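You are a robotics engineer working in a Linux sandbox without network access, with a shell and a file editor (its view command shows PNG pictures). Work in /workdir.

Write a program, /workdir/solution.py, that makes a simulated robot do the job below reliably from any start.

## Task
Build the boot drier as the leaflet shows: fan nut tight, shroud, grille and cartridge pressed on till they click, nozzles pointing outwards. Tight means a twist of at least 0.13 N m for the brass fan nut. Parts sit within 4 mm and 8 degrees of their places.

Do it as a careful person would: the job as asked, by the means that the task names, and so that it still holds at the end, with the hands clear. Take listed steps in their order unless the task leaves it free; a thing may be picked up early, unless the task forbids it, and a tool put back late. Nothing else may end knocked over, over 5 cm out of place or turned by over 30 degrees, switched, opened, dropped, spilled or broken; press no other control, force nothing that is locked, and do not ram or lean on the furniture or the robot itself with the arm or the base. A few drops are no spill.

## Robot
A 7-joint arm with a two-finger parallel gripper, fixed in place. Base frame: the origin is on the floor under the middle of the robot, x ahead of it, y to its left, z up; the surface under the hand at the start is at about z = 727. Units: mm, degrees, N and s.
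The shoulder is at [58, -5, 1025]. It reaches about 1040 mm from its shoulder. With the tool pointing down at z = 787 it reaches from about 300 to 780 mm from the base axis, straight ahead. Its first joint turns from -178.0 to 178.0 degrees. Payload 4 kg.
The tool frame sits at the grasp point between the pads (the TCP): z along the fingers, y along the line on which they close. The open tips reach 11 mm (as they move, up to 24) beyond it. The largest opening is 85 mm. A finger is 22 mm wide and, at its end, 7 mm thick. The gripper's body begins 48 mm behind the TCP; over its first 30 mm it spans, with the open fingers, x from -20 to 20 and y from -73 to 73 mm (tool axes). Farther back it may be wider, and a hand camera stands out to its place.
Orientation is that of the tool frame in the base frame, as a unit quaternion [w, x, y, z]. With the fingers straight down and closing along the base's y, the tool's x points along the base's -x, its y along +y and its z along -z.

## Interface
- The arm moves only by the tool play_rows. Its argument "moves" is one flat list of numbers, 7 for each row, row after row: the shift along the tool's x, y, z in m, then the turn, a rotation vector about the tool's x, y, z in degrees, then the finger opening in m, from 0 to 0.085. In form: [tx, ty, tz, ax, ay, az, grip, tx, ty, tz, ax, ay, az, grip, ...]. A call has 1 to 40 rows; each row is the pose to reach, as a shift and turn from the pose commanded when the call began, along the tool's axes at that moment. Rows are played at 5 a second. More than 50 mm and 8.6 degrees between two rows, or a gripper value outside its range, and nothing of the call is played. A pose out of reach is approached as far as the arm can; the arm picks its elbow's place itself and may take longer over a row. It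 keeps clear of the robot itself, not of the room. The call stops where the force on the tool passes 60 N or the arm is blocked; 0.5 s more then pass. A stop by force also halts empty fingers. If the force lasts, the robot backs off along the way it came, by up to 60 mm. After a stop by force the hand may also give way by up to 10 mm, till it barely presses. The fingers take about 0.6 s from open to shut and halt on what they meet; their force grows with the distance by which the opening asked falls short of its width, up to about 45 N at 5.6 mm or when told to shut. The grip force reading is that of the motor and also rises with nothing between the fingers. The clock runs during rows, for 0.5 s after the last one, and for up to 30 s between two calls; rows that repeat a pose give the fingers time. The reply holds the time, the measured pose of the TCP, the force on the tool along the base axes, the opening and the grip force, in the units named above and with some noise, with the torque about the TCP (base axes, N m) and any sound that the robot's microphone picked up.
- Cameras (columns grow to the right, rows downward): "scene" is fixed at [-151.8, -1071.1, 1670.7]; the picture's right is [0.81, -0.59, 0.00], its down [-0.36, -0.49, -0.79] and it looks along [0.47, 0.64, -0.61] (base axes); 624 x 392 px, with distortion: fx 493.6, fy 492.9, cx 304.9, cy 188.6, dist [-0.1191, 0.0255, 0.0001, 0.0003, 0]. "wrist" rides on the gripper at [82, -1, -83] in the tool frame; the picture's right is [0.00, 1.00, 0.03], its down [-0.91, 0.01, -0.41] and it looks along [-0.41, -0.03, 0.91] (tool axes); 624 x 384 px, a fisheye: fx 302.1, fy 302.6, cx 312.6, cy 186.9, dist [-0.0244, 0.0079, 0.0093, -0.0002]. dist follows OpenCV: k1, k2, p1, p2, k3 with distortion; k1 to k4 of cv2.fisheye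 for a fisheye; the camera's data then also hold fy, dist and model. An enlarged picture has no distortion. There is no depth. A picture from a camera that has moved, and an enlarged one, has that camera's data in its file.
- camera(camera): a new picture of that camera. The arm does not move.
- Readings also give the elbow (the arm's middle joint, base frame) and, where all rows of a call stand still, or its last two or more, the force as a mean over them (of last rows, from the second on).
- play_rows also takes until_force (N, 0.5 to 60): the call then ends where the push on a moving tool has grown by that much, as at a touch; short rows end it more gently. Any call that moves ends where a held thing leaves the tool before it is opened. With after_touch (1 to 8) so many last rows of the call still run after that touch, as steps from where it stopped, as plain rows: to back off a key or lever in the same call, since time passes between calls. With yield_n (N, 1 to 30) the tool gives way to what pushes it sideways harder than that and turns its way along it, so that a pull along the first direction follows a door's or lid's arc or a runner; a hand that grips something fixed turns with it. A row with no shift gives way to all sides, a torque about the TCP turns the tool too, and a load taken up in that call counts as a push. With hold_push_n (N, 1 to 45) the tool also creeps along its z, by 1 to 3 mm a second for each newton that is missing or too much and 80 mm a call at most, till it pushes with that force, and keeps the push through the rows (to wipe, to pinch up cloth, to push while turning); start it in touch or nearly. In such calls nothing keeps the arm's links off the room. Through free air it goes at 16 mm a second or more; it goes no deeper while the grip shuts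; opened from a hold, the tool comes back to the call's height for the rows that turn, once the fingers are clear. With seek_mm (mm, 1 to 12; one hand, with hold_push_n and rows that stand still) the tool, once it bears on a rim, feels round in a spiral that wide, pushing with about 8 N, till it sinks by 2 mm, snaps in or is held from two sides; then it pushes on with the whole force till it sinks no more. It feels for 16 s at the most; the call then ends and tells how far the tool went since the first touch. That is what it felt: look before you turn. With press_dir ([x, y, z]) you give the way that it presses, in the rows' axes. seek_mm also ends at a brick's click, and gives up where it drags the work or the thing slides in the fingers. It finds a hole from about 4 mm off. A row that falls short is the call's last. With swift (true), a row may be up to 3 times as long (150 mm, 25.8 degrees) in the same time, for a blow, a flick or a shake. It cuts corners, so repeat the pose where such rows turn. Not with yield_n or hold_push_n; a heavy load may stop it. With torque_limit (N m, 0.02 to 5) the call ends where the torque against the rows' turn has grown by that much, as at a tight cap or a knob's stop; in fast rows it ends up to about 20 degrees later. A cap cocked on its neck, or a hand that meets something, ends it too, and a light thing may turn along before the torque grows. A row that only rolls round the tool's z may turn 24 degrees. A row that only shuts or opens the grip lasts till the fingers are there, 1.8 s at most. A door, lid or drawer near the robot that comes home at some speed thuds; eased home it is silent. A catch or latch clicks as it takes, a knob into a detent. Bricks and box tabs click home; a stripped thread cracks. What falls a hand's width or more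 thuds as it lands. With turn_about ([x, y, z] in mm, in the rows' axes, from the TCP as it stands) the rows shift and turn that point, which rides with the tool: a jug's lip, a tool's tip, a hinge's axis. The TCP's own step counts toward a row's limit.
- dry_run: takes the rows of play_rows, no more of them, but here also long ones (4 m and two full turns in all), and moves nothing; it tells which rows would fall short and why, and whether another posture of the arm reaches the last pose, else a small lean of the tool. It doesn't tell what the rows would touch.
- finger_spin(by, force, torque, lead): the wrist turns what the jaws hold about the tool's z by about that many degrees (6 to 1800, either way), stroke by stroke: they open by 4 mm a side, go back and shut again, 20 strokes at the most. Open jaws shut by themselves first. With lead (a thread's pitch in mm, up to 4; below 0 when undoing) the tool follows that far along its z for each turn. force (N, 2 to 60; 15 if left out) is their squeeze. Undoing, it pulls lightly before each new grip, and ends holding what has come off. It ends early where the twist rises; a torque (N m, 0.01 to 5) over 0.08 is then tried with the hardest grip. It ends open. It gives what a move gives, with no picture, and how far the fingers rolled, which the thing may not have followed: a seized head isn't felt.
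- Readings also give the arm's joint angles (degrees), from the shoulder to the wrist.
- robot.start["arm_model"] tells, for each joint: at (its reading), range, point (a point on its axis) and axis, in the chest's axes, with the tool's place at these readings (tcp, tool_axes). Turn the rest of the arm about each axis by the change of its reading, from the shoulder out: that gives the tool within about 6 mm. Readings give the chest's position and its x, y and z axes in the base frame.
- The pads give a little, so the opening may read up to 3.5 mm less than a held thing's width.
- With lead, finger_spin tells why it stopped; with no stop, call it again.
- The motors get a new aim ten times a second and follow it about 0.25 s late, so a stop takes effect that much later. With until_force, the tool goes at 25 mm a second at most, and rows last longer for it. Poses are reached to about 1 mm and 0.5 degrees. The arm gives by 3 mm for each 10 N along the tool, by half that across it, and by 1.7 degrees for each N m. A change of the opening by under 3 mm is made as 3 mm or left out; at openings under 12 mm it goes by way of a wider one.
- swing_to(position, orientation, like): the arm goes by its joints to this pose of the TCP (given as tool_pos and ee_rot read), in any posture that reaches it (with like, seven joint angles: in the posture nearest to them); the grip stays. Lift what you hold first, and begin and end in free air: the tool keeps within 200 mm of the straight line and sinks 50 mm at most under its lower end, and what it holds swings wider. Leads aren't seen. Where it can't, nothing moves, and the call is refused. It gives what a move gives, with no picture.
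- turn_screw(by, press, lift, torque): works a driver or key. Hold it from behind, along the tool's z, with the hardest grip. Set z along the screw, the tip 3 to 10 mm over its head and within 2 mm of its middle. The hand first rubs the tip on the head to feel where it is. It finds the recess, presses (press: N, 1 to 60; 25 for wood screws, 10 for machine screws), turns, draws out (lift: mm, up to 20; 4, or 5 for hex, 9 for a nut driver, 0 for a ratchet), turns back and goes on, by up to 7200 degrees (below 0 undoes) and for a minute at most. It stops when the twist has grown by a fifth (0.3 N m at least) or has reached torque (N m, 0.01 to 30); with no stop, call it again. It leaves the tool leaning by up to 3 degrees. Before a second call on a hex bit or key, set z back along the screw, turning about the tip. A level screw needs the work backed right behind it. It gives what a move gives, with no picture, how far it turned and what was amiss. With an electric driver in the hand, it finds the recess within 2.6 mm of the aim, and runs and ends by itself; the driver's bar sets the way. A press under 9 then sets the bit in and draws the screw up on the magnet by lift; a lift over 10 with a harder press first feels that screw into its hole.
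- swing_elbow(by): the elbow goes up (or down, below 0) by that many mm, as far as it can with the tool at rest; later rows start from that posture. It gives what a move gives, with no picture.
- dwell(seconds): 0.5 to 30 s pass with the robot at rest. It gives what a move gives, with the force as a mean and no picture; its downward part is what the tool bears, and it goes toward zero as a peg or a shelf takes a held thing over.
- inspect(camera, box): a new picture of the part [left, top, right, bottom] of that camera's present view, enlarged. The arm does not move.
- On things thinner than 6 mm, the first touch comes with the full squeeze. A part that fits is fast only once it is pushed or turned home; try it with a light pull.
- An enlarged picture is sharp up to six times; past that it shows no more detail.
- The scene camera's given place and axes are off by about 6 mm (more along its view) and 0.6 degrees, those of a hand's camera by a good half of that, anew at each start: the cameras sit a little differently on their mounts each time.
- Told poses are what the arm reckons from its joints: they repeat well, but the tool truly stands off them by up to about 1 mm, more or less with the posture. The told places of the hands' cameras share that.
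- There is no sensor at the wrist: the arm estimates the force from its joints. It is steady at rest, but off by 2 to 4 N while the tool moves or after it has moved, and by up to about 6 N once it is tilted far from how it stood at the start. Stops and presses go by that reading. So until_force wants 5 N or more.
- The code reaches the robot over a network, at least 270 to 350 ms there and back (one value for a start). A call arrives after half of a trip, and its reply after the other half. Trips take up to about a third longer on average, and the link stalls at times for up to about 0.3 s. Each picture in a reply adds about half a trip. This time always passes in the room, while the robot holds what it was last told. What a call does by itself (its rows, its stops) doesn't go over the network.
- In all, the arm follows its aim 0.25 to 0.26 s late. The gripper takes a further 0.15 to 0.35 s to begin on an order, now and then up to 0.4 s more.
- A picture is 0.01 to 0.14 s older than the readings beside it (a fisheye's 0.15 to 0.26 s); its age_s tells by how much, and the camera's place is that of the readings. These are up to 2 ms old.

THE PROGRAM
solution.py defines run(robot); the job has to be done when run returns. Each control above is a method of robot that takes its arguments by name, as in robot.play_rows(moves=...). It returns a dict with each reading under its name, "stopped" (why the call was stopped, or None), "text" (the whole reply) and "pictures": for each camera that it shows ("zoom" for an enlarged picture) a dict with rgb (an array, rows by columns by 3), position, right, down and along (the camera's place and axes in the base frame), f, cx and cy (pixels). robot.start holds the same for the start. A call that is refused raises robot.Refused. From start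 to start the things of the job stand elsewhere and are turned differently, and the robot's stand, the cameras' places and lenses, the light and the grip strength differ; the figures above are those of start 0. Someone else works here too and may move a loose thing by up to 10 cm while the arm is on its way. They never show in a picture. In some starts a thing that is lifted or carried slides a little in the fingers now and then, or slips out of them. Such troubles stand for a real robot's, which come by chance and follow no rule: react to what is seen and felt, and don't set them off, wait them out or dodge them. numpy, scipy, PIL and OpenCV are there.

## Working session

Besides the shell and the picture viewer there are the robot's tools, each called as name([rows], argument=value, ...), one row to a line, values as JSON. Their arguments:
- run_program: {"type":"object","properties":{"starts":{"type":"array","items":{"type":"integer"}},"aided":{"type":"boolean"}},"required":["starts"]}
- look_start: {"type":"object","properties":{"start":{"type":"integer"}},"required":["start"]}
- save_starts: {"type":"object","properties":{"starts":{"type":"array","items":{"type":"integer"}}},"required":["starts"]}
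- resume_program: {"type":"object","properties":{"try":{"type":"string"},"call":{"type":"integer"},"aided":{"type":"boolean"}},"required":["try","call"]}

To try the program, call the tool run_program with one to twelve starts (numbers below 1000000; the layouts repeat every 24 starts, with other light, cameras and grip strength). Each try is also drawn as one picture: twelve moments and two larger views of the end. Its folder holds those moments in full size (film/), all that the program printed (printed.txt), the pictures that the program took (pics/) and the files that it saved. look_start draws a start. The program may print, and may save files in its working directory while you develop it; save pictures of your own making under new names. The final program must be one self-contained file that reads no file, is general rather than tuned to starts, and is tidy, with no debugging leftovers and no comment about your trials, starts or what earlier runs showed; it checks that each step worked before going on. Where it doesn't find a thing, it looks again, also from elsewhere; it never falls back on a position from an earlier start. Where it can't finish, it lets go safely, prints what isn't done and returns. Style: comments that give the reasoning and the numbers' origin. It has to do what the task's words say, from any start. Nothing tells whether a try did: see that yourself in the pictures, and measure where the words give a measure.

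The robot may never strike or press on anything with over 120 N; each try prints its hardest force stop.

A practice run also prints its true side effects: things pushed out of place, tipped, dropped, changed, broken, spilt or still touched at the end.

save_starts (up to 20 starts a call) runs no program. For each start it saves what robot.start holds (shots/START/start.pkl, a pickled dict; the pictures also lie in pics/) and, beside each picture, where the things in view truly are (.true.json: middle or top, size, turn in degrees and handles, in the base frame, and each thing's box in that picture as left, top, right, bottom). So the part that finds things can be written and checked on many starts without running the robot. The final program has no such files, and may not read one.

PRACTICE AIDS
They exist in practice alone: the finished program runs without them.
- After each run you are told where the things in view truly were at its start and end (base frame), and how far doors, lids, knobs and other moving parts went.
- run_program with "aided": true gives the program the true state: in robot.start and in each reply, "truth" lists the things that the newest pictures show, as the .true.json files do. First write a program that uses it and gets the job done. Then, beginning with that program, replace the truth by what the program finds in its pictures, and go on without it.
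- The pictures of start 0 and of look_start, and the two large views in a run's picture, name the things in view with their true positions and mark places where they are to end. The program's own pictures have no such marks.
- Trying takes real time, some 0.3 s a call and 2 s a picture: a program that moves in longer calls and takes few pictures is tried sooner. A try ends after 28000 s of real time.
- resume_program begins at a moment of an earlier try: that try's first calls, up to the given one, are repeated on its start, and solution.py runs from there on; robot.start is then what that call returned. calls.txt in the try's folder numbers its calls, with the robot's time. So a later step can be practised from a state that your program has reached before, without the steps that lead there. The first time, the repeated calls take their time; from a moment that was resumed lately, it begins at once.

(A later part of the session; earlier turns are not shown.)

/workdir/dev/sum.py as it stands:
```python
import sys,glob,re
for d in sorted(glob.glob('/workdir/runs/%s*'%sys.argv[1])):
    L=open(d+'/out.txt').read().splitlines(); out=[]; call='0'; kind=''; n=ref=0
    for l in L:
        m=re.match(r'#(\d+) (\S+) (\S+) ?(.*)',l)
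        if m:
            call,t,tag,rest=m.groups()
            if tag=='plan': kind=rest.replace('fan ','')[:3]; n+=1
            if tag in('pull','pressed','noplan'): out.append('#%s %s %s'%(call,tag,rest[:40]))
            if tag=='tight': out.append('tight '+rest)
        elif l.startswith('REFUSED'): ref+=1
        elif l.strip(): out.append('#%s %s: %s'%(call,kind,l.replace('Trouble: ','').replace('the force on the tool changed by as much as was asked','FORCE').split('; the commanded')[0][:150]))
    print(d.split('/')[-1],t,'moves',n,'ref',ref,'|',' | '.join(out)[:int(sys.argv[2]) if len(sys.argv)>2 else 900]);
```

```bash
cd /workdir && cat src/h_job.py
```

```text
# ---------------------------------------------------------------------------
# Taking and putting.
# ---------------------------------------------------------------------------

SEEN = 0.3  # the score above which a close view confirms a thing that is expected there


class Handler(Scout):
    def __init__(self, robot):
        super().__init__(robot)
        self.stance = None  # the one that the hand is down at, and has to back out of
        self.puts = 0  # tries to put the load down since it was taken

    def reach(self, goal, stance):
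        joints = nearest_posture(goal, stance.joints)
        if joints is None or not self.travel(goal, joints):
            self.scene.failures += [stance.tool] * 2
            raise Trouble('there is no clear way for the arm')

    def come_down(self, stance, thing, point):
        """Brings the open hand to a stance, corrected by a last look at the thing round a point. Gives the correction."""
        arm, scene = self.arm, self.scene
        arm.jaws(stance.opening)
        self.reach(stance.aside, stance)
        view = arm.picture(point, min(thing.kind.shape.radius, 50) + 30)
        # One view tells little of the height, and a thing that is pushed about keeps its own.
        trust = doubt((4, 4, 0.05), (0.02, 0.02, 0.5) if thing is scene.base else (0.5, 0.5, 5))
        where, score = fit(thing.kind, thing.pose, [view], scene.things(thing), (6, 3, 2), trust, thing.kind.marks)
        change = where @ inverse(thing.pose)
        DBG('pick', view, [Thing(thing.kind, where)], score, apply(change, point) - point, gap(thing.pose, where)[1])
        if score < SEEN or length(apply(change, point) - point) > 5:
            thing.score = min(thing.score, LIKELY)
            self.unsure.append(point)
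            raise Trouble(f'the {thing.kind.name} is not where it was seen')
        scene.move(thing, where)
        self.stance = stance
        self.check(arm.line(change @ blend(stance.tool, stance.aside, 0.95)))
        self.check(arm.line(change @ stance.tool, 25, until_force=10))
        return change

    def back_out(self):
        """Leaves the stance: with a load upwards, without one as the open hand came."""
        arm, stance, self.stance = self.arm, self.stance, None
        if stance:
            arm.relax()
            if not self.load:
                arm.jaws(stance.opening)
            way = (stance.above if self.load else stance.aside)[:3, 3] - stance.tool[:3, 3]
            done = (arm.pose - stance.tool)[:3, 3] @ way / HOVER ** 2
            # A part that sticks must not lift the base with it.
            firm = 10 if self.load and self.scene.on_base(self.load) else 30
            reply = arm.line(shift(*way * max(1 - done, 0)) @ arm.aim, 25, until_force=firm)
            if self.load and 'force' in str(reply['stopped']):
                self.stance = stance
                self.let_go()
            self.check(reply)

    def grasp(self, plan):
        arm, part = self.arm, plan.part
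        frame = plan.pick.part @ plan.grip.frame
        frame = self.come_down(plan.pick, part, frame[:3, 3]) @ frame
        arm.jaws(0)
        # The pads give, so the opening reads up to 3.5 mm short.
        if not -4.5 < arm.opening - plan.grip.width < 4:
            raise Trouble(f'the fingers did not get the {part.kind.name}')
        # Closing, the pads centre the part and square it to themselves.
        frame = inverse(arm.pose) @ frame
        frame = shift(y=-frame[1, 3]) @ turn_about(frame[:3, 3], aligning(frame[:3, 1], (0, 1, 0))) @ frame
        self.load, self.in_hand, self.width, self.puts = part, frame @ inverse(plan.grip.frame), plan.grip.width, 0

    def let_go(self):
        self.load.pose, self.load = self.arm.pose @ self.in_hand, None
        self.back_out()

    def measure_load(self, view):
        """Corrects the load's pose in the hand. It can have slid only in the plane of the pads."""
        kind, tool = self.load.kind, self.arm.pose

        def fitted(where, spread):
            where, score = fit(kind, where, [view], (), (5, 3, 1.5, 1), doubt((spread, 1, spread), (0.5, spread, 0.5), tool[:3, :3]))
            return Thing(kind, where, score)

        best = fitted(tool @ self.in_hand, 1)
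        first = best.score
        if best.score < SURE + 0.1:
            starts = [tool @ shift(x, 0, z) @ turn_about((0, 0, finger_reach(self.width) - 8), (0, angle, 0)) @ self.in_hand
                      for x, z, angle in itertools.product(range(-10, 11, 5), range(-10, 11, 5), range(-77, 78, 7))]
            starts.sort(key=lambda where: -Match(kind, where, [view], (), 5).score(blur=1.5))
            other = max((fitted(where, 3) for where in starts[:5]), key=lambda thing: thing.score)
            best = other if other.score > best.score + 0.1 else best
        DBG('held', None, None, first, best.score, (inverse(tool) @ best.pose)[:3, 3] - self.in_hand[:3, 3], rotation_vector(inverse(tool) @ best.pose @ inverse(self.in_hand)))
        if best.score < SEEN:
            raise Trouble(f'the {kind.name} is not in the fingers as it should be')
        self.load.pose, self.in_hand = best.pose, inverse(tool) @ best.pose

    def take_aim(self, seat, goal):
        """Measures the load and the seat in one picture, so that the errors of arm and camera cancel. Gives the goal."""
        arm, scene, support = self.arm, self.scene, seat.support
        view = arm.picture((apply(goal, seat.depth * UP) + self.load.middle) / 2, 85)
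        self.measure_load(view)
        others = scene.things(support)
        if seat.depth and len(view.contour(support.kind.marks, support.pose, others)[0]) > 25:
            where, score = fit(support.kind, support.pose, [view], others, (5, 3, 1.5, 1), standing(support), support.kind.marks)
            DBG('seat', view, [self.load, Thing(support.kind, where)], score, apply(where @ inverse(support.pose) @ goal, seat.depth * UP) - apply(goal, seat.depth * UP), rotation_vector(where @ inverse(support.pose)))
            if score > SEEN:
                scene.move(support, where)
            elif not self.stance:  # from close by, the load may well hide too much
                self.puts += 1
                self.unsure.append(scene.base.middle)
                raise Trouble(f'the {support.kind.name} is not where it was seen')
        return seat.nearest(goal)

    def put(self, seat, stance):
        """Puts the load in a seat, unless it proves to have slid so far that the stance does not suit it any more."""
        arm, scene, part = self.arm, self.scene, self.load

        def tool_at(height):
            return shift(*seat.upward * height) @ goal @ inverse(self.in_hand)

        def short():
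            self.check({'stopped': None})
            return (part.pose - goal)[:3, 3] @ seat.upward

        self.puts += 1
        self.reach(stance.above, stance)
        goal = self.take_aim(seat, stance.part)
        if np.any(np.greater(gap(tool_at(0), stance.tool), (6, 5))):
            self.puts -= 0.5
            return
        self.stance = stance
        self.check(arm.line(tool_at(HOVER - 3)))
        self.check(arm.line(tool_at(seat.depth + 5), 25, until_force=10))
        goal = self.take_aim(seat, goal)
        self.check(arm.line(tool_at(seat.depth + 3)))
        arm.sounds = []
        arm.line(tool_at(-4), 12, until_force=8)
        if seat.depth and short() > max(seat.depth - 2.5, 2.5):  # it bears on the rim
            arm.press(-seat.upward, 10, 1, seek_mm=3)
        if short() > max(seat.depth - 2.5, 3):
            raise Trouble(f'the {part.kind.name} did not go in')
        clicks = seat.depth and part.kind in CLICKING
        if (clicks and not arm.heard_click()) or short() > 2.5:
            arm.press(-seat.upward, 45 if clicks else 15)
        home, part.clicked = short() < 2.5, clicks and arm.heard_click()
        DBG('off', None, None, (inverse(goal) @ part.pose)[:3, 3], arm.sounds)
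        self.let_go()
        view = arm.picture(apply(goal, part.kind.shape.middle), 85)
        where, score = fit(part.kind, goal, [view], scene.things(part), (5, 3, 1.5), standing(part))
        DBG('done', view, [Thing(part.kind, where)], score, (inverse(goal) @ where)[:3, 3], rotation_vector(inverse(goal) @ where))
        # A round part that went home has less play in its seat than one picture has error.
        part.pose = goal if home and seat.depth and part.kind.folds == ROUND else where
        if not (part.clicked or home and score > LIKELY):
            self.unsure.append(part.middle)


def standing(thing):
    """What is known of a thing that stands on another: its height and, but for the play of a spigot, its tilt."""
    return doubt((3, 3, 0.05), (0.4, 0.4, 2) if thing.kind in PEGS else (0.02, 0.02, 0.5))


# ---------------------------------------------------------------------------
# The job.
# ---------------------------------------------------------------------------

TIGHT = 0.17  # N m: the task's 0.13 and the noise of two readings


class Fitter(Handler):
    def __init__(self, robot):
        super().__init__(robot)
        self.seats, self.home = [], (self.arm.pose, self.arm.joints)

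    def persist(self, step, tries=10):
        """Does a step, and after trouble does it again once the hand is out and the place has been looked at."""
        for _ in range(tries):
            try:
                self.back_out()
                return step()
            except (Trouble, self.arm.robot.Refused) as trouble:
                print(f'Trouble: {trouble}')
                if self.stance:
                    self.scene.failures.append(self.stance.tool)
                    self.unsure.append(self.stance.part[:3, 3])
        raise Trouble('too many tries')

    def review(self):
        """Looks at the places where something has gone wrong."""
        scene = self.scene
        while self.unsure:
            point = np.r_[self.unsure[0][:2], scene.level + (DECK + 30 if scene.over_base(self.unsure[0]) else 20)]
            self.arm.jaws(85)
            if scene.base.distance(point) < 30:
                self.inspect()
            self.study(point, 170)
            self.unsure = [other for other in self.unsure if length((other - point)[:2]) > 40]

    def inspect(self):
        """Measures the base and makes sure that what was built in is still there."""
        scene, views = self.scene, self.measure_base()
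        for seat in self.seats:
            part = seat.part
            if part and not part.clicked and len(Match(part.kind, part.pose, views, scene.things(part), 2).points) > 80:
                where, score = fit(part.kind, part.pose, views, scene.things(part), (6, 3, 2), standing(part))
                DBG('built', None, None, part.kind.name, score, (inverse(part.pose) @ where)[:3, 3], gap(part.pose, where)[1])
                if score > LIKELY and part.kind in PEGS:
                    part.pose = where
                elif score < 0.2:
                    part.built_in, part.score, seat.part = False, LIKELY, None
                    self.unsure.append(part.middle)

    def set_down(self, *seats):
        """Puts the load in the first of these seats that its grip allows, or else at a rest."""
        obstacles = Obstacles(self.scene, self.load)
        for seat in (*seats, *obstacles.rests(self.load)):
            stance = obstacles.best_stance(seat.kind, seat.goals, inverse(self.in_hand), self.width, seat.upward)
            if stance and self.puts < 4:
                return self.put(seat, stance)
        self.set_down_by_touch(obstacles.rests(self.load)[1].goals[0][:3, 3])

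    def set_down_by_touch(self, spot):
        """Lowers the load over a free spot until it touches, however it may hang in the fingers."""
        arm, part = self.arm, self.load
        tool = shift(*spot + 25 * UP) @ turn(z=bearing(spot) + 180) @ turn(y=180)
        above = shift(z=LONG.height + 10) @ tool
        if not self.travel(above, min(postures(above), key=awkwardness)):
            raise Trouble('there is no clear way for the arm')
        arm.line(tool, 25, until_force=6)
        self.load = None
        self.scene.parts.remove(part)
        self.unsure.append(spot)
        arm.jaws(85)
        self.check(arm.line(above))

    def carry(self, plan):
        DBG('plan', None, None, plan.part.kind.name, plan.cost, plan.grip.width, lean_of(plan.pick.tool), lean_of(plan.place.tool), plan.pick.opening, plan.place.opening, plan.seat.support.kind.name)
        self.grasp(plan)
        self.back_out()
        self.put(plan.seat, plan.place)

    def twist(self, nudge):
        """Tries the nut with the hardest grip. The arm's estimate holds steady at rest, so what it loses on opening was the twist."""
        arm = self.arm
        arm.jaws(0)
        arm.play([nudge @ arm.aim])
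        arm.rest(1)
        loaded = arm.torque
        arm.jaws(self.stance.opening)
        arm.rest(1)
        DBG('twist', None, None, (loaded - arm.torque)[2])
        return (loaded - arm.torque)[2]

    def screw_on(self, seat, nut):
        """Turns the nut, stroke by stroke, until it bears the twist. A far nut is only reached by a leaning hand."""
        def turned(angle):
            return turn_about(seat.goals[0][:3, 3], -angle * seat.upward)

        arm, width = self.arm, GRIPS[NUT][0].width
        stance = Obstacles(self.scene, nut).stroke(seat, width)
        if not stance:
            raise Trouble('the hand has no room to turn the nut')
        start = self.come_down(stance, self.scene.base, nut.middle) @ stance.tool
        arm.sounds = []
        for done in range(0, round(1.5 * THREAD * 360), STROKE):
            arm.jaws(width - 2)  # a light grip, which slips before the thread comes to harm
            stopped = arm.play([turned(angle) @ start for angle in np.linspace(0, STROKE, 13)[1:]], torque_limit=0.3)['stopped']
            if stopped:
                arm.aim = arm.pose
            arm.jaws(stance.opening)
            if (stopped or done > (THREAD - 1) * 360) and any(self.twist(turned(angle)) > TIGHT for angle in (1.2, 2.4)):
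                break
            self.check(arm.line(start))
        else:
            raise Trouble('the fan nut does not come tight')
        DBG('tight', None, None, done, arm.sounds)
        self.back_out()
        nut.pose = shift(*-THREAD * seat.upward) @ seat.goals[0]

    def press_home(self, seat, part):
        """Pushes on a part's top with the finger tips, harder than a grip on its sides can."""
        arm, opening, obstacles = self.arm, CLICKING[part.kind], Obstacles(self.scene, part)
        for lean in (0, 8, 16, 24):
            # A leaning tip touches with its corner, so that is brought over the middle.
            hold = shift(z=part.kind.height + seat.depth + 3) @ turn(y=180 + lean) @ shift(min(lean, 10), 0, -finger_reach(opening))
            stance = obstacles.best_stance(part.kind, seat.goals, hold, opening, seat.upward)
            if stance:
                break
        else:
            raise Trouble(f'the hand has no room to press the {part.kind.name}')
        tool = self.come_down(stance._replace(opening=opening), self.scene.base, part.middle) @ stance.tool
        arm.sounds = []
        arm.line(shift(*-(seat.depth + 8) * seat.upward) @ tool, 12, until_force=8)
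        arm.press(-seat.upward, 53)
        short = (arm.pose - tool)[:3, 3] @ seat.upward + seat.depth + 3
        DBG('pressed', None, None, short, arm.sounds)
        self.back_out()
        if not arm.heard_click() and abs(short) > 2:
            raise Trouble(f'the {part.kind.name} does not click home')

    def fill_seat(self):
        """Fills the first empty seat, by as many moves as it takes to turn or free a part for it."""
        scene = self.scene
        for _ in range(8):
            if not self.load:
                self.review()
            seat = self.empty_seats()[0]
            if self.load:
                self.set_down(*[seat] * (seat.kind is self.load.kind and self.puts < 2))
                continue
            part = next((part for part in scene.loose(seat.kind) if seat.holds(part.pose)), None)
            if part:
                if part.kind is NUT:
                    self.screw_on(seat, part)
                elif part.kind in CLICKING and not part.clicked:
                    self.press_home(seat, part)
                    part.pose = seat.nearest(part.pose)
                return seat.fill(part)
            plan = next_move(scene, seat)
            if not plan:
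                for part in scene.loose(seat.kind):
                    part.score = min(part.score, LIKELY)
                self.arm.jaws(85)
                self.search([seat.kind], (np.random.uniform(380, 520),))
                plan = next_move(scene, seat)
            if not plan:
                raise Trouble(f'no {seat.kind.name} was found that the hand can take')
            self.carry(plan)
        raise Trouble('the moves lead nowhere')

    def empty_seats(self):
        return [seat for seat in self.seats if not seat.part]

    def build(self):
        self.persist(self.survey, 3)
        self.unsure = []
        self.seats = leaflet(self.scene.base)
        for _ in range(2 * len(self.seats)):
            self.persist(self.fill_seat)
            if not self.empty_seats():
                self.arm.jaws(85)
                self.persist(self.inspect, 2)
            if not self.empty_seats():
                break

    def withdraw(self):
        for _ in range(6):
            if self.load:
                self.set_down()
        self.travel(*self.home)


def run(robot):
    fitter = Fitter(robot)
    for stage in (fitter.build, lambda: fitter.persist(fitter.withdraw, 5)):
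        try:
            stage()
        except Trouble as trouble:
            print(f'Giving up: {trouble}')
    left = [seat.kind.name for seat in fitter.empty_seats()] if fitter.seats else ['everything']
    print(f'Not fitted: {", ".join(left)}.' if left else 'The boot drier is built.')
```

```bash
cd /workdir && python dev/sum.py 021 1800
```

```text
021_start100 2667s/2631 moves 25 ref 0 | tight 2070 [] | #249 shr: the shroud is not where it was seen | #662 noz: the fingers did not get the nozzle | #686 noz: stopped in row 11: the arm was blocked | #695 noz: the short duct is not where it was seen | #703 noz: the nozzle did not go in | #715 noz: the nozzle did not go in | #954 noplan nozzle | #971 noplan nozzle | #971 noz: no nozzle was found that the hand can take | #971 noplan nozzle | #986 noplan nozzle | #986 noz: no nozzle was found that the hand can take | #986 noplan nozzle | #1001 noplan nozzle | #1001 noz: no nozzle was found that the hand can take | #1001 noplan nozzle | #1016 noplan nozzle | #1016 noz: no nozzle was found that the hand can take | #1016 noplan nozzle | #1031 noplan nozzle | #1031 noz: no nozzle was found that the hand can take | #1031 noplan nozzle | #1046 noplan nozzle | #1046 noz: no nozzle was found that the hand can take | #1046 noplan nozzle | #1061 noplan nozzle | #1061 noz: no nozzle was found that the hand can take | #1061 noplan nozzle | #1076 noplan nozzle | #1076 noz: no nozzle was found that the hand can take | #1076 noplan nozzle | #1091 noplan nozzle | #1091 noz: no nozzle was found that the hand can take | #1091 noplan nozzle | #1106 noplan nozzle | #1106 noz: no nozzle was found that the hand can take | #1106 noz: Giving up: too many tries | #1106 noz: Not fitted: nozzle.
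021_start101 3836s/3764 moves 33 ref 0 | #182 nut: stopped in row 3: FORCE | tight 2160 [] | #714 sho: the long duct is not where it was seen | #1016 noz: the moves lead nowhere | #1242 noz: the base could not be measured | #1272 noplan nozzle | #1391 noplan nozzle | #1391 noz: no nozzle was found that the hand can take | #1391 noplan nozzle | #1439 noplan nozzle | #1439 noz: no nozzle was found that the hand can take | #1439 noplan nozzle | #1487 noplan nozzle | #1487 noz: no nozzle was found that the hand can take | #1487 noplan nozzle | #1534 noplan nozzle | #1534 noz: no nozzle was found that the hand can take | #1534 noplan nozzle | #1581 noplan nozzle | #1581 noz: no nozzle was found that the hand can take | #1581 noplan nozzle | #1628 noplan nozzle | #1628 noz: no nozzle was found that the hand can take | #1628 noplan nozzle | #1676 noplan nozzle | #1676 noz: no nozzle was found that the hand can take | #1676 noplan nozzle | #1724 noplan nozzle | #1724 noz: no nozzle was found that the hand can take | #1724 noplan nozzle | #1771 noplan nozzle | #1771 noz: no nozzle was found that the hand can take | #1771 noz: Giving up: too many tries | #1771 noz: Not fitted: nozzle.
021_start102 3653s/3385 moves 33 ref 8 | #120 nut: the fan nut has slipped out of the fingers | tight 2070 [] | #376 car: the cartridge did not go in | #428 pressed -3.15 ['snap'] | #542 dri: there is no clear way for the arm | #542 dri: there is no clear way for the arm | #648 lon: the long duct has slipped out of the fingers | #919 noz: there is no clear way for the arm | #920 noz: there is no clear way for the arm | #921 noz: there is no clear way for the arm | #922 noz: there is no clear way for the arm | #995 noz: the nozzle has slipped out of the fingers | #1164 noz: the base could not be measured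 | #1222 noz: the base could not be measured | #1280 noz: the base could not be measured | #1338 noz: the base could not be measured | #1396 noz: the base could not be measured | #1454 noz: the base could not be measured | #1512 noz: the base could not be measured | #1570 noz: the base could not be measured | #1628 noz: the base could not be measured | #1686 noz: the base could not be measured | #1686 noz: Giving up: too many tries | #1686 noz: Not fitted: nozzle, nozzle, nozzle, nozzle.
021_start103 2223s/2178 moves 22 ref 0 | tight 2250 [] | #727 noz: the nozzle is not where it was seen | #796 noz: the nozzle is not where it was seen | #844 noplan nozzle | #859 noplan nozzle | #859 noz: no nozzle was found that the hand can take | #859 noplan nozzle | #873 noplan nozzle | #873 noz: no nozzle was found that the hand can take | #873 noplan nozzle | #887 noplan nozzle | #887 noz: no nozzle was found that the hand can take | #887 noplan nozzle | #901 noplan nozzle | #901 noz: no nozzle was found that the hand can take | #901 noplan nozzle | #915 noplan nozzle | #915 noz: no nozzle was found that the hand can take | #915 noplan nozzle | #929 noplan nozzle | #929 noz: no nozzle was found that the hand can take | #929 noplan nozzle | #943 noplan nozzle | #943 noz: no nozzle was found that the hand can take | #943 noplan nozzle | #957 noplan nozzle | #957 noz: no nozzle was found that the hand can take | #957 noplan nozzle | #971 noplan nozzle | #971 noz: no nozzle was found that the hand can take | #971 noplan nozzle | #985 noplan nozzle | #985 noz: no nozzle was found that the hand can take | #985 noz: Giving up: too many tries | #985 noz: Not fitted: nozzle.
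021_start104 4256s/4826 moves 47 ref 0 | #134 nut: the fingers did not get the fan nut | tight 2160 [] | #365 car: the cartridge has slipped out of the fingers | #500 pressed -2.99 ['snap'] | #715 lon: the long duct has slipped out of the fingers | #735 lon: the long duct has slipped out of the fingers | #830 sho: the short duct has slipped out of the fingers | #977 noz: the nozzle has slipped out of the fingers | #1030 noz: the nozzle has slipped out of the fingers | #1187 noz: the moves lead nowhere | #1265 noz: the nozzle has slipped out of the fingers | #1401 noz: the nozzle has slipped out of the fingers | #1542 noz: the moves lead nowhere | #1585 noz: The boot drier is built.
021_start105 139s/204 moves 0 ref 0 | 
021_start106 1282s/1292 moves 7 ref 0 | #107 nut: the fan nut is not where it was seen | tight 2160 [] | #385 noplan grille | #400 noplan grille | #400 car: no grille was found that the hand can take | #400 noplan grille | #413 noplan grille | #413 car: no grille was found that the hand can take | #413 noplan grille | #426 noplan grille | #426 car: no grille was found that the hand can take | #426 noplan grille | #439 noplan grille | #439 car: no grille was found that the hand can take | #439 noplan grille | #452 noplan grille | #452 car: no grille was found that the hand can take | #452 noplan grille | #465 noplan grille | #465 car: no grille was found that the hand can take | #465 noplan grille | #478 noplan grille | #478 car: no grille was found that the hand can take | #478 noplan grille | #491 noplan grille | #491 car: no grille was found that the hand can take | #491 noplan grille | #504 noplan grille | #504 car: no grille was found that the hand can take | #504 noplan grille | #517 noplan grille | #517 car: no grille was found that the hand can take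 | #517 car: Giving up: too many tries | #517 car: Not fitted: grille, drip dish, drip dish, drip dish, drip dish, long duct, long duct, long duct, long duct, short duct, short duct, nozzle, nozzle, no
021_start107 1373s/1163 moves 14 ref 0 | tight 2070 [] | #310 fil: stopped in row 3: FORCE | #342 fil: stopped in row 3: FORCE | #374 fil: stopped in row 3: FORCE | #405 fil: stopped in row 3: FORCE | #436 fil: stopped in row 3: FORCE | #467 fil: stopped in row 3: FORCE | #499 fil: stopped in row 3: FORCE | #532 fil: stopped in row 3: FORCE | #564 fil: stopped in row 3: FORCE | #596 fil: stopped in row 3: FORCE | #596 fil: Giving up: too many tries | #596 fil: Not fitted: filter, cartridge, grille, drip dish, drip dish, drip dish, drip dish, long duct, long duct, long duct, long duct, short duct, short duct,
021_start97 1234s/1334 moves 6 ref 0 | #95 rot: the fingers did not get the fan rotor | tight 2070 [] | #361 noplan grille | #375 noplan grille | #375 car: no grille was found that the hand can take | #375 noplan grille | #387 noplan grille | #387 car: no grille was found that the hand can take | #387 noplan grille | #399 noplan grille | #399 car: no grille was found that the hand can take | #399 noplan grille | #411 noplan grille | #411 car: no grille was found that the hand can take | #411 noplan grille | #423 noplan grille | #423 car: no grille was found that the hand can take | #423 noplan grille | #435 noplan grille | #435 car: no grille was found that the hand can take | #435 noplan grille | #447 noplan grille | #447 car: no grille was found that the hand can take | #447 noplan grille | #459 noplan grille | #459 car: no grille was found that the hand can take | #459 noplan grille | #471 noplan grille | #471 car: no grille was found that the hand can take | #471 noplan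 grille | #483 noplan grille | #483 car: no grille was found that the hand can take | #483 car: Giving up: too many tries | #483 car: Not fitted: grille, drip dish, drip dish, drip dish, drip dish, long duct, long duct, long duct, long duct, short duct, short duct, nozzle, nozzle, no
021_start98 4277s/4311 moves 32 ref 0 | tight 2070 [] | #428 pressed -0.78 ['snap'] | #614 lon: the long duct has slipped out of the fingers | #982 noz: the nozzle has slipped out of the fingers | #1165 sho: the short duct is not where it was seen | #1225 noplan short duct | #1259 sho: the force on the tool passed its limit at 116 N (the readings are from after the stop) | #1273 noplan short duct | #1387 noplan short duct | #1387 sho: no short duct was found that the hand can take | #1387 noplan short duct | #1447 noplan short duct | #1447 sho: no short duct was found that the hand can take | #1447 noplan short duct | #1506 noplan short duct | #1506 sho: no short duct was found that the hand can take | #1506 noplan short duct | #1565 noplan short duct | #1565 sho: no short duct was found that the hand can take | #1565 noplan short duct | #1624 noplan short duct | #1624 sho: no short duct was found that the hand can take | #1624 noplan short duct | #1683 noplan short duct | #1683 sho: no short duct was found that the hand can take | #1683 noplan short duct | #1742 noplan short duct | #1742 sho: no short duct was found that the hand can take | #1742 noplan short duct | #1789 noplan short duct | #1789 sho: no short duct was found that the hand can take | #1789 sho: Giving up: too many tries | #1789 sho: Not fitted: short duct, nozzle, nozzle, nozzle, nozzle.
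```

```bash
cd /workdir && cat src/g_worker.py src/e_arm.py
```

```text
# ---------------------------------------------------------------------------
# Getting about and looking.
# ---------------------------------------------------------------------------

TABLE = 727.0  # about the table's height, as the robot's description gives it; the cameras find the true one


class Trouble(Exception):
    """A step did not go as planned."""


def bearing(point):
    return np.degrees(np.arctan2(point[1], point[0]))


def table_colour(views):
    """The table is grey and fills most of each picture, so the middle colour is the camera's cast."""
    pixels = np.vstack([view.image[::8, ::8].reshape(-1, 3) for view in views])
    pixels = pixels[(pixels.max(1) < 240) & (pixels.min(1) > 25)]
    return np.median(pixels / pixels.mean(1, keepdims=True), 0)


class Scout:
    """Moves the arm clear of what is known, and keeps that knowledge up to date."""

    def __init__(self, robot):
        self.arm, self.scene = Arm(robot), None
        self.load, self.in_hand, self.width = None, np.eye(4), 0  # the part that is held, its pose in the tool frame, its width
        self.unsure = []  # points round which things may not be as they are believed to be

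    def check(self, reply):
        """Makes sure that a move ran to its end and that the load is still there."""
        trouble = reply['stopped']
        if self.load:
            self.load.pose = self.arm.pose @ self.in_hand
            if self.arm.opening < self.width / 2 - 0.5 or 'left the tool' in str(trouble):
                self.scene.parts.remove(self.load)
                trouble, self.load = f'the {self.load.kind.name} has slipped out of the fingers', None
        if trouble:
            self.unsure.append(apply(self.arm.pose, 20 * UP))
            raise Trouble(trouble)

    def travel(self, goal, joints):
        """Swings to a pose by a clear way. Tells whether there was one."""
        arm, refused, obstacles = self.arm, [], self.scene and Obstacles(self.scene, self.load)
        shapes = [(hand(round(arm.opening)).shape, np.eye(4))] + ([(self.load.kind.shape, self.in_hand)] if self.load else [])
        if obstacles and any(obstacles.room(shape, arm.pose @ offset) < 1 for shape, offset in shapes):
            self.check(arm.line(shift(z=HOVER) @ arm.aim, until_force=15))
        if np.all(np.less(gap(arm.pose, goal), (10, 3))):
            self.check(arm.line(goal))
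            return True
        while len(refused) < (4 if obstacles else 1):
            stops = obstacles.route((arm.pose, arm.joints), (goal, joints), shapes, refused) if obstacles else [(goal, joints)]
            try:
                for stop in stops or ():
                    refused.append(stop[1])
                    self.check(arm.swing(*stop))
                    refused.pop()
                return bool(stops)
            except arm.robot.Refused:
                pass
        return False

    def look(self, point, radius, eyes):
        """A list with one view of a ball, from the best of these (cost, eye, heading) that can be reached, or with none."""
        arm, choices = self.arm, []
        for cost, eye, heading in eyes:
            tool = arm.looking(eye, point, bearing(point) + heading)
            choices += [(cost + awkwardness(q) + np.abs(q - arm.joints).max() / 200, tool, q) for q in postures(tool)]
        obstacles, tries = self.scene and Obstacles(self.scene), 4
        for _, tool, joints in sorted(choices, key=lambda c: c[0]):
            if tries and (not obstacles or obstacles.crowding(hand(85).shape, tool, 15) + obstacles.forearm_crowding(joints) < 1):
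                if self.travel(tool, joints):
                    return [arm.picture(point, radius)]
                tries -= 1
        return []

    def look_down(self, point, height, radius):
        """A view from overhead, or from as near to that as the arm reaches."""
        return self.look(point, radius, [(abs(back) / 100, point + height * UP - back * unit(point * (1, 1, 0)), 0)
                                         for back in range(-40, 400, 40)])

    def look_around(self, point, radius, sides=((180, 10, 0), (110, 35, 0), (-110, 35, 0))):
        """Views from several sides. Each is a bearing (180 is the robot's side), a lean and the camera's heading."""
        views, near = [], (-40, -20, 0, 20, 40)
        for side, lean, heading in sides:
            views += self.look(point, radius, [
                ((abs(aside) + abs(roll)) / 30 + abs(steeper) / 10 + farther / 60,
                 apply(shift(*point) @ turn(z=bearing(point) + side + aside) @ turn(y=lean - steeper), (200 + radius + farther) * UP),
                 heading + roll)
                for aside, roll, steeper, farther in itertools.product(near, near, (10, 0, -10, -20), (0, 100))])
        return views

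    def scan(self, height):
        """Views from a grid over the mat and a hand's width round it; each place is in two to four of them."""
        return [view for i, x in enumerate((-480, -255, -30, 195, 420)) for y in (-150, 50, 250)[::(-1) ** i]
                for view in self.look_down(apply(self.scene.mat.pose, (x, y, 0)), height, 235)]

    def find_workplace(self):
        """Finds the base and the mat from high up: first straight ahead, then more to the sides, then nearer."""
        views = []
        for places in ([(630, -200), (630, 20), (630, 240)], [(500, 450), (760, 0), (500, -450)], [(450, -150), (450, 150)]):
            views += [view for x, y in places for view in self.look_down(np.array([x, y, TABLE]), 550, 330)]
            self.arm.white = table_colour(views)
            for view in views:
                view.white, view.colours = self.arm.white, {}
            base = find_base(views, TABLE + MAT_HEIGHT)
            mat = base and find_mat(views, base)
            if mat:
                return mat, base
        raise Trouble('the base and its mat were not found')

    def survey(self):
        arm = self.arm
        scene = self.scene = Scene(*self.find_workplace())
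        views = self.scan(480)
        scene.map_strangers(views)
        sides = (100, 35, 0), (180, 15, 120), (180, 40, 0), (180, 15, -120), (-100, 35, 0)
        close = self.look_around(apply(scene.base.pose, 65 * UP), 140, sides)
        arm.mount_error = calibrate(scene, views + close, arm.mount_error)
        if min(scene.base.score, scene.mat.score) < LIKELY:
            arm.mount_error = np.eye(4)
            raise Trouble('the views of the base and its mat do not agree')
        scene.update(views, scene.in_the_open)
        scene.map_strangers(views)
        self.search(PARTS, (400,))
        scene.map_strangers(views)

    def study(self, point, radius=110):
        self.scene.update(self.look_around(point, radius), self.scene.in_the_open)

    def search(self, kinds, heights):
        """Looks closer at doubtful finds. While a part of these kinds is missing, scans the table again from each height."""
        scene, studied = self.scene, []
        for height in (*heights, None):
            for _ in range(8):
                hints = [hint for hint in scene.hints if scene.missing(hint.kind)]
                leads = [lead for lead in scene.doubtful() + hints if lead.kind in kinds
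                         and all(length(lead.middle - point) > 50 for point in studied)]
                if leads:
                    studied.append(max(leads, key=lambda lead: lead.score).middle)
                    self.study(studied[-1])
            scene.hints = []
            if not height or not any(map(scene.missing, kinds)):
                break
            scene.update(self.scan(height), scene.in_the_open)

    def measure_base(self):
        """Measures the base from three sides, and gives these views. If it is not where it was, finds it from high up."""
        scene = self.scene
        for _ in range(3):
            top = max(apply(inverse(scene.base.pose), thing.skin)[:, 2].max()
                      for thing in (scene.base, *filter(scene.on_base, scene.parts)))
            views = self.look_around(apply(scene.base.pose, (DECK + top) / 2 * UP), 130 + top / 3)
            starts = scene.base.pose, fit(BASE, scene.base.pose, views, scene.parts, (12, 8, 4), doubt(10, 4))[0]
            where, score = max((fit(BASE, start, views, scene.parts, (3, 2, 1.5), doubt(3, 1), BASE.marks) for start in starts),
                               key=lambda found: found[1])
            DBG('base', None, None, score, (inverse(scene.base.pose) @ where)[:3, 3], rotation_vector(inverse(scene.base.pose) @ where))
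            if score > LIKELY:
                scene.move(scene.base, where)
                return views
            for thing, found in zip((scene.mat, scene.base), self.find_workplace()):
                scene.move(thing, found.pose)
        raise Trouble('the base could not be measured')


# ---------------------------------------------------------------------------
# The arm and its camera.
# ---------------------------------------------------------------------------

# From the arm's model: shoulder, link lengths and joint ranges. Its small sideways offsets are left out.
SHOULDER = np.array([60.0, 0.0, 1024.8])
UPPER_ARM, FOREARM, HAND_LENGTH = 420.8, 314.4, 309.5
JOINT_LOW = np.array([-175, -126, -175, 2, -175, -117, -175])
JOINT_HIGH = np.array([175, 126, 175, 145, 175, 117, 175])
SWIVELS = np.arange(-60, 61, 15)
BENT = 15  # with a straighter wrist the fifth and seventh joints line up, and the robot can't steer them apart


def bends(about_z, about_y):
    """Rotation matrices for turns about z and then about the new y."""
    a, b = np.broadcast_arrays(np.radians(about_z), np.radians(about_y))
    ca, sa, cb, sb = np.cos(a), np.sin(a), np.cos(b), np.sin(b)
    return np.stack([ca * cb, -sa, ca * sb, sa * cb, ca, sa * sb, -sb, 0 * a, cb], -1).reshape(*a.shape, 3, 3)


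def forward(joints):
    """The tool's pose and the elbow's place at these joint angles."""
    upper, lower, wrist, roll = bends([joints[0], -joints[2], -joints[4], 180 - joints[6]], [*joints[1::2], 0])
    elbow, axes = SHOULDER + UPPER_ARM * upper[:, 2], upper @ lower @ wrist @ roll
    return pose(axes, elbow + FOREARM * upper @ lower[:, 2] + HAND_LENGTH * axes[:, 2]), elbow


def postures(tool, margin=10):
    """Rows of joint angles that reach a pose with the elbow up, each joint that far inside its range."""
    wrist = tool[:3, 3] - HAND_LENGTH * tool[:3, 2] - SHOULDER
    span = np.linalg.norm(wrist)
    if not 240 < span < UPPER_ARM + FOREARM - 1:
        return np.zeros((0, 7))
    along = (span ** 2 + UPPER_ARM ** 2 - FOREARM ** 2) / (2 * span)
    side, swivel = unit(np.cross(UP, wrist)), np.radians(SWIVELS)[:, None]
    elbow = unit(wrist) * along + np.sqrt(UPPER_ARM ** 2 - along ** 2) * (
        np.cos(swivel) * np.cross(unit(wrist), side) + np.sin(swivel) * side)
    ahead = np.where(elbow[:, :2] @ wrist[:2] < 0, -1, 1)
    q1, q2 = np.degrees([np.arctan2(ahead * elbow[:, 1], ahead * elbow[:, 0]), ahead * np.arccos(elbow[:, 2] / UPPER_ARM)])
    upper = bends(q1, q2)
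    lower = np.einsum('nij,ni->nj', upper, unit(wrist - elbow))
    q3, q4 = np.degrees([-np.arctan2(lower[:, 1], lower[:, 0]), np.arccos(lower[:, 2])])
    m = (upper @ bends(-q3, q4)).transpose(0, 2, 1) @ tool[:3, :3] * (-1, -1, 1)
    rows = np.vstack([np.c_[q1, q2, q3, q4, np.degrees(np.c_[-np.arctan2(s * m[:, 1, 2], s * m[:, 0, 2]),
                                                             s * np.arccos(np.clip(m[:, 2, 2], -1, 1)),
                                                             -np.arctan2(s * m[:, 2, 1], -s * m[:, 2, 0])])]
                      for s in (1, -1)])
    return rows[np.all((rows > JOINT_LOW + margin) & (rows < JOINT_HIGH - margin), 1) & (np.abs(rows[:, 5]) > BENT)]


def awkwardness(joints):
    """A cost for an elbow turned aside or back towards the mast, joints near their ends and a wrist bent backwards."""
    room = np.minimum(joints - JOINT_LOW, JOINT_HIGH - joints)
    return (np.abs(joints[..., 2]) / 60 + 2 * ramp(joints[..., 1], 0, -15) + np.sum(ramp(room, 35, 5) ** 2, -1)
            + 0.7 * ramp(joints[..., 5], 2 * BENT, BENT))


def nearest_posture(tool, joints, margin=10):
    rows = postures(tool, margin)
    return rows[np.argmin(np.linalg.norm(rows - joints, axis=1))] if len(rows) else None


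def joint_path(start, end, step):
    """Postures on the way from one to another, a step apart at most; the last joint may go twice as far.

    Where the wrist passes through straight, all other joints stand still.
    """
    corners, path = [start, end], []
    if start[5] * end[5] < 0:
        straight = start + (end - start) * start[5] / (start[5] - end[5])
        corners[1:1] = [straight + BENT * np.sign(corner[5]) * np.eye(7)[5] for corner in corners]
    for a, b in itertools.pairwise(corners):
        path.extend(np.linspace(a, b, 2 + int(np.max(np.abs(b - a) / (1, 1, 1, 1, 1, 1, 2)) / step))[1:])
    return path


class Arm:
    def __init__(self, robot):
        self.robot, self.asked_opening, self.sounds = robot, 85.0, []
        self.read(robot.start)
        self.aim = self.pose
        self.lens = lens = robot.start['pictures']['wrist']
        self.mount = inverse(self.pose) @ pose(np.c_[lens['right'], lens['down'], lens['along']], lens['position'])
        self.mount_error, self.white = np.eye(4), np.ones(3)

    def read(self, reply):
        w, *xyz = reply['ee_rot']
        self.pose = pose(Rotation.from_quat([*xyz, w]).as_matrix(), reply['tool_pos'])
        self.joints, self.opening = np.array(reply['joint angles'], float), reply['opening']
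        self.torque, self.at_rest = np.array(reply['ft_torque'], float), False
        if reply.get('heard'):
            self.sounds.append(str(reply['heard']))
        return reply

    def heard_click(self):
        return any('snap' in sound or 'click' in sound for sound in self.sounds)

    def rest(self, seconds=0.5):
        """Lets the arm settle: a picture is up to 0.26 s older than the pose that comes with it."""
        if not self.at_rest:
            self.read(self.robot.dwell(seconds=seconds))
            self.at_rest = True

    def play(self, poses, **options):
        """Plays poses as rows, which count from the pose that was last commanded: the aim."""
        steps = [inverse(self.aim) @ T for T in poses]
        rows = [[*step[:3, 3] / 1000, *rotation_vector(step), self.asked_opening / 1000] for step in steps]
        reply = self.read(self.robot.play_rows(moves=np.round(rows, 6).ravel().tolist(), **options))
        if reply['stopped']:
            # The aim is left on the rows' line, as far along as the tool got.
            way = poses[-1][:3, 3] - self.aim[:3, 3]
            self.aim = blend(self.aim, poses[-1], np.clip((self.pose - self.aim)[:3, 3] @ way / (way @ way + 1e-9), 0, 1))
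        else:
            self.aim = poses[-1]
        return reply

    def line(self, goal, speed=100, **options):
        """Goes straight to a pose at so many mm a second (five rows)."""
        distance, angle = gap(self.aim, goal)
        count = int(np.clip(np.ceil(max(5 * distance / speed, angle / 6)), 1, 40))
        reply = self.play([blend(self.aim, goal, (i + 1) / count) for i in range(count)], **options)
        # In free air the tool is within about 1 mm of the aim. If not, the robot has shifted the aim by itself.
        if (reply['stopped'] or not options) and np.any(np.greater(gap(self.aim, self.pose), (1.8, 1))):
            self.aim = self.pose
        return reply

    def press(self, way, force, seconds=3, **options):
        """Pushes along a direction with a force, and then eases off, which also brings the aim back to the tool."""
        own_way = (way @ self.aim[:3, :3]).round(4).tolist()
        self.play([self.aim] * round(5 * seconds), hold_push_n=min(force, 45), press_dir=own_way, **options)
        if force > 45 and not self.heard_click():  # more than the robot holds by itself; the arm gives 0.7 mm for each N
            self.line(shift(*way * 0.7 * (force - 45)) @ self.aim, 5, until_force=force - 45)
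        self.play([self.aim] * 12, hold_push_n=3, press_dir=own_way)  # less would be lost in the reading's error
        self.aim = self.pose

    def relax(self):
        """Brings the aim back to where the tool has been held up, so that it doesn't spring on when it lets go."""
        if gap(self.aim, self.pose)[0] > 1.2:
            self.play([self.pose])

    def jaws(self, opening):
        self.asked_opening = float(np.clip(opening, 0, 85))
        return self.play([self.aim])

    def swing(self, goal, joints):
        """Goes by the joints. A long swing is cut into pieces, so that the robot can't choose a way of its own."""
        path = [self.joints, *joint_path(self.joints, joints, 50)]
        for before, after in itertools.pairwise(path):
            like = joints if after is path[-1] else self.joints + after - before
            stop = goal if after is path[-1] else forward(like)[0]
            x, y, z, w = Rotation.from_matrix(stop[:3, :3]).as_quat().tolist()
            reply = self.read(self.robot.swing_to(position=stop[:3, 3].tolist(), orientation=[w, x, y, z], like=like.tolist()))
            self.aim = self.pose if reply['stopped'] else stop
            if reply['stopped']:
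                break
        return reply

    def picture(self, point, radius):
        """A view of a ball round a point. The fisheye is near enough equiangular for choosing the box."""
        self.rest()
        p = apply(inverse(self.pose @ self.mount @ self.mount_error), point)
        middle = unit(p[:2]) * np.radians(angle_between(p, UP)) * self.lens['f'] + (self.lens['cx'], self.lens['cy'])
        size = np.array(np.shape(self.lens['rgb'])[1::-1])
        half = np.clip(self.lens['f'] * np.arctan(radius / np.linalg.norm(p)), 40, size[1] / 2)
        middle = np.clip(middle, half, size - half)
        reply = self.robot.inspect(camera='wrist', box=np.r_[middle - half, middle + half].round().astype(int).tolist())
        return View(reply['pictures']['zoom'], self.mount_error, self.white, Thing(hand(round(self.opening)), self.pose))

    def looking(self, eye, point, heading):
        """The tool's pose that puts the camera at `eye` with the point 12 degrees over its axis, clear of the fingers."""
        along = unit(np.subtract(point, eye))
        right = unit(np.cross(along, turn(z=heading)[:3, 0]))
        return pose(np.c_[right, np.cross(along, right), along], eye) @ turn(x=-12) @ inverse(self.mount)
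```

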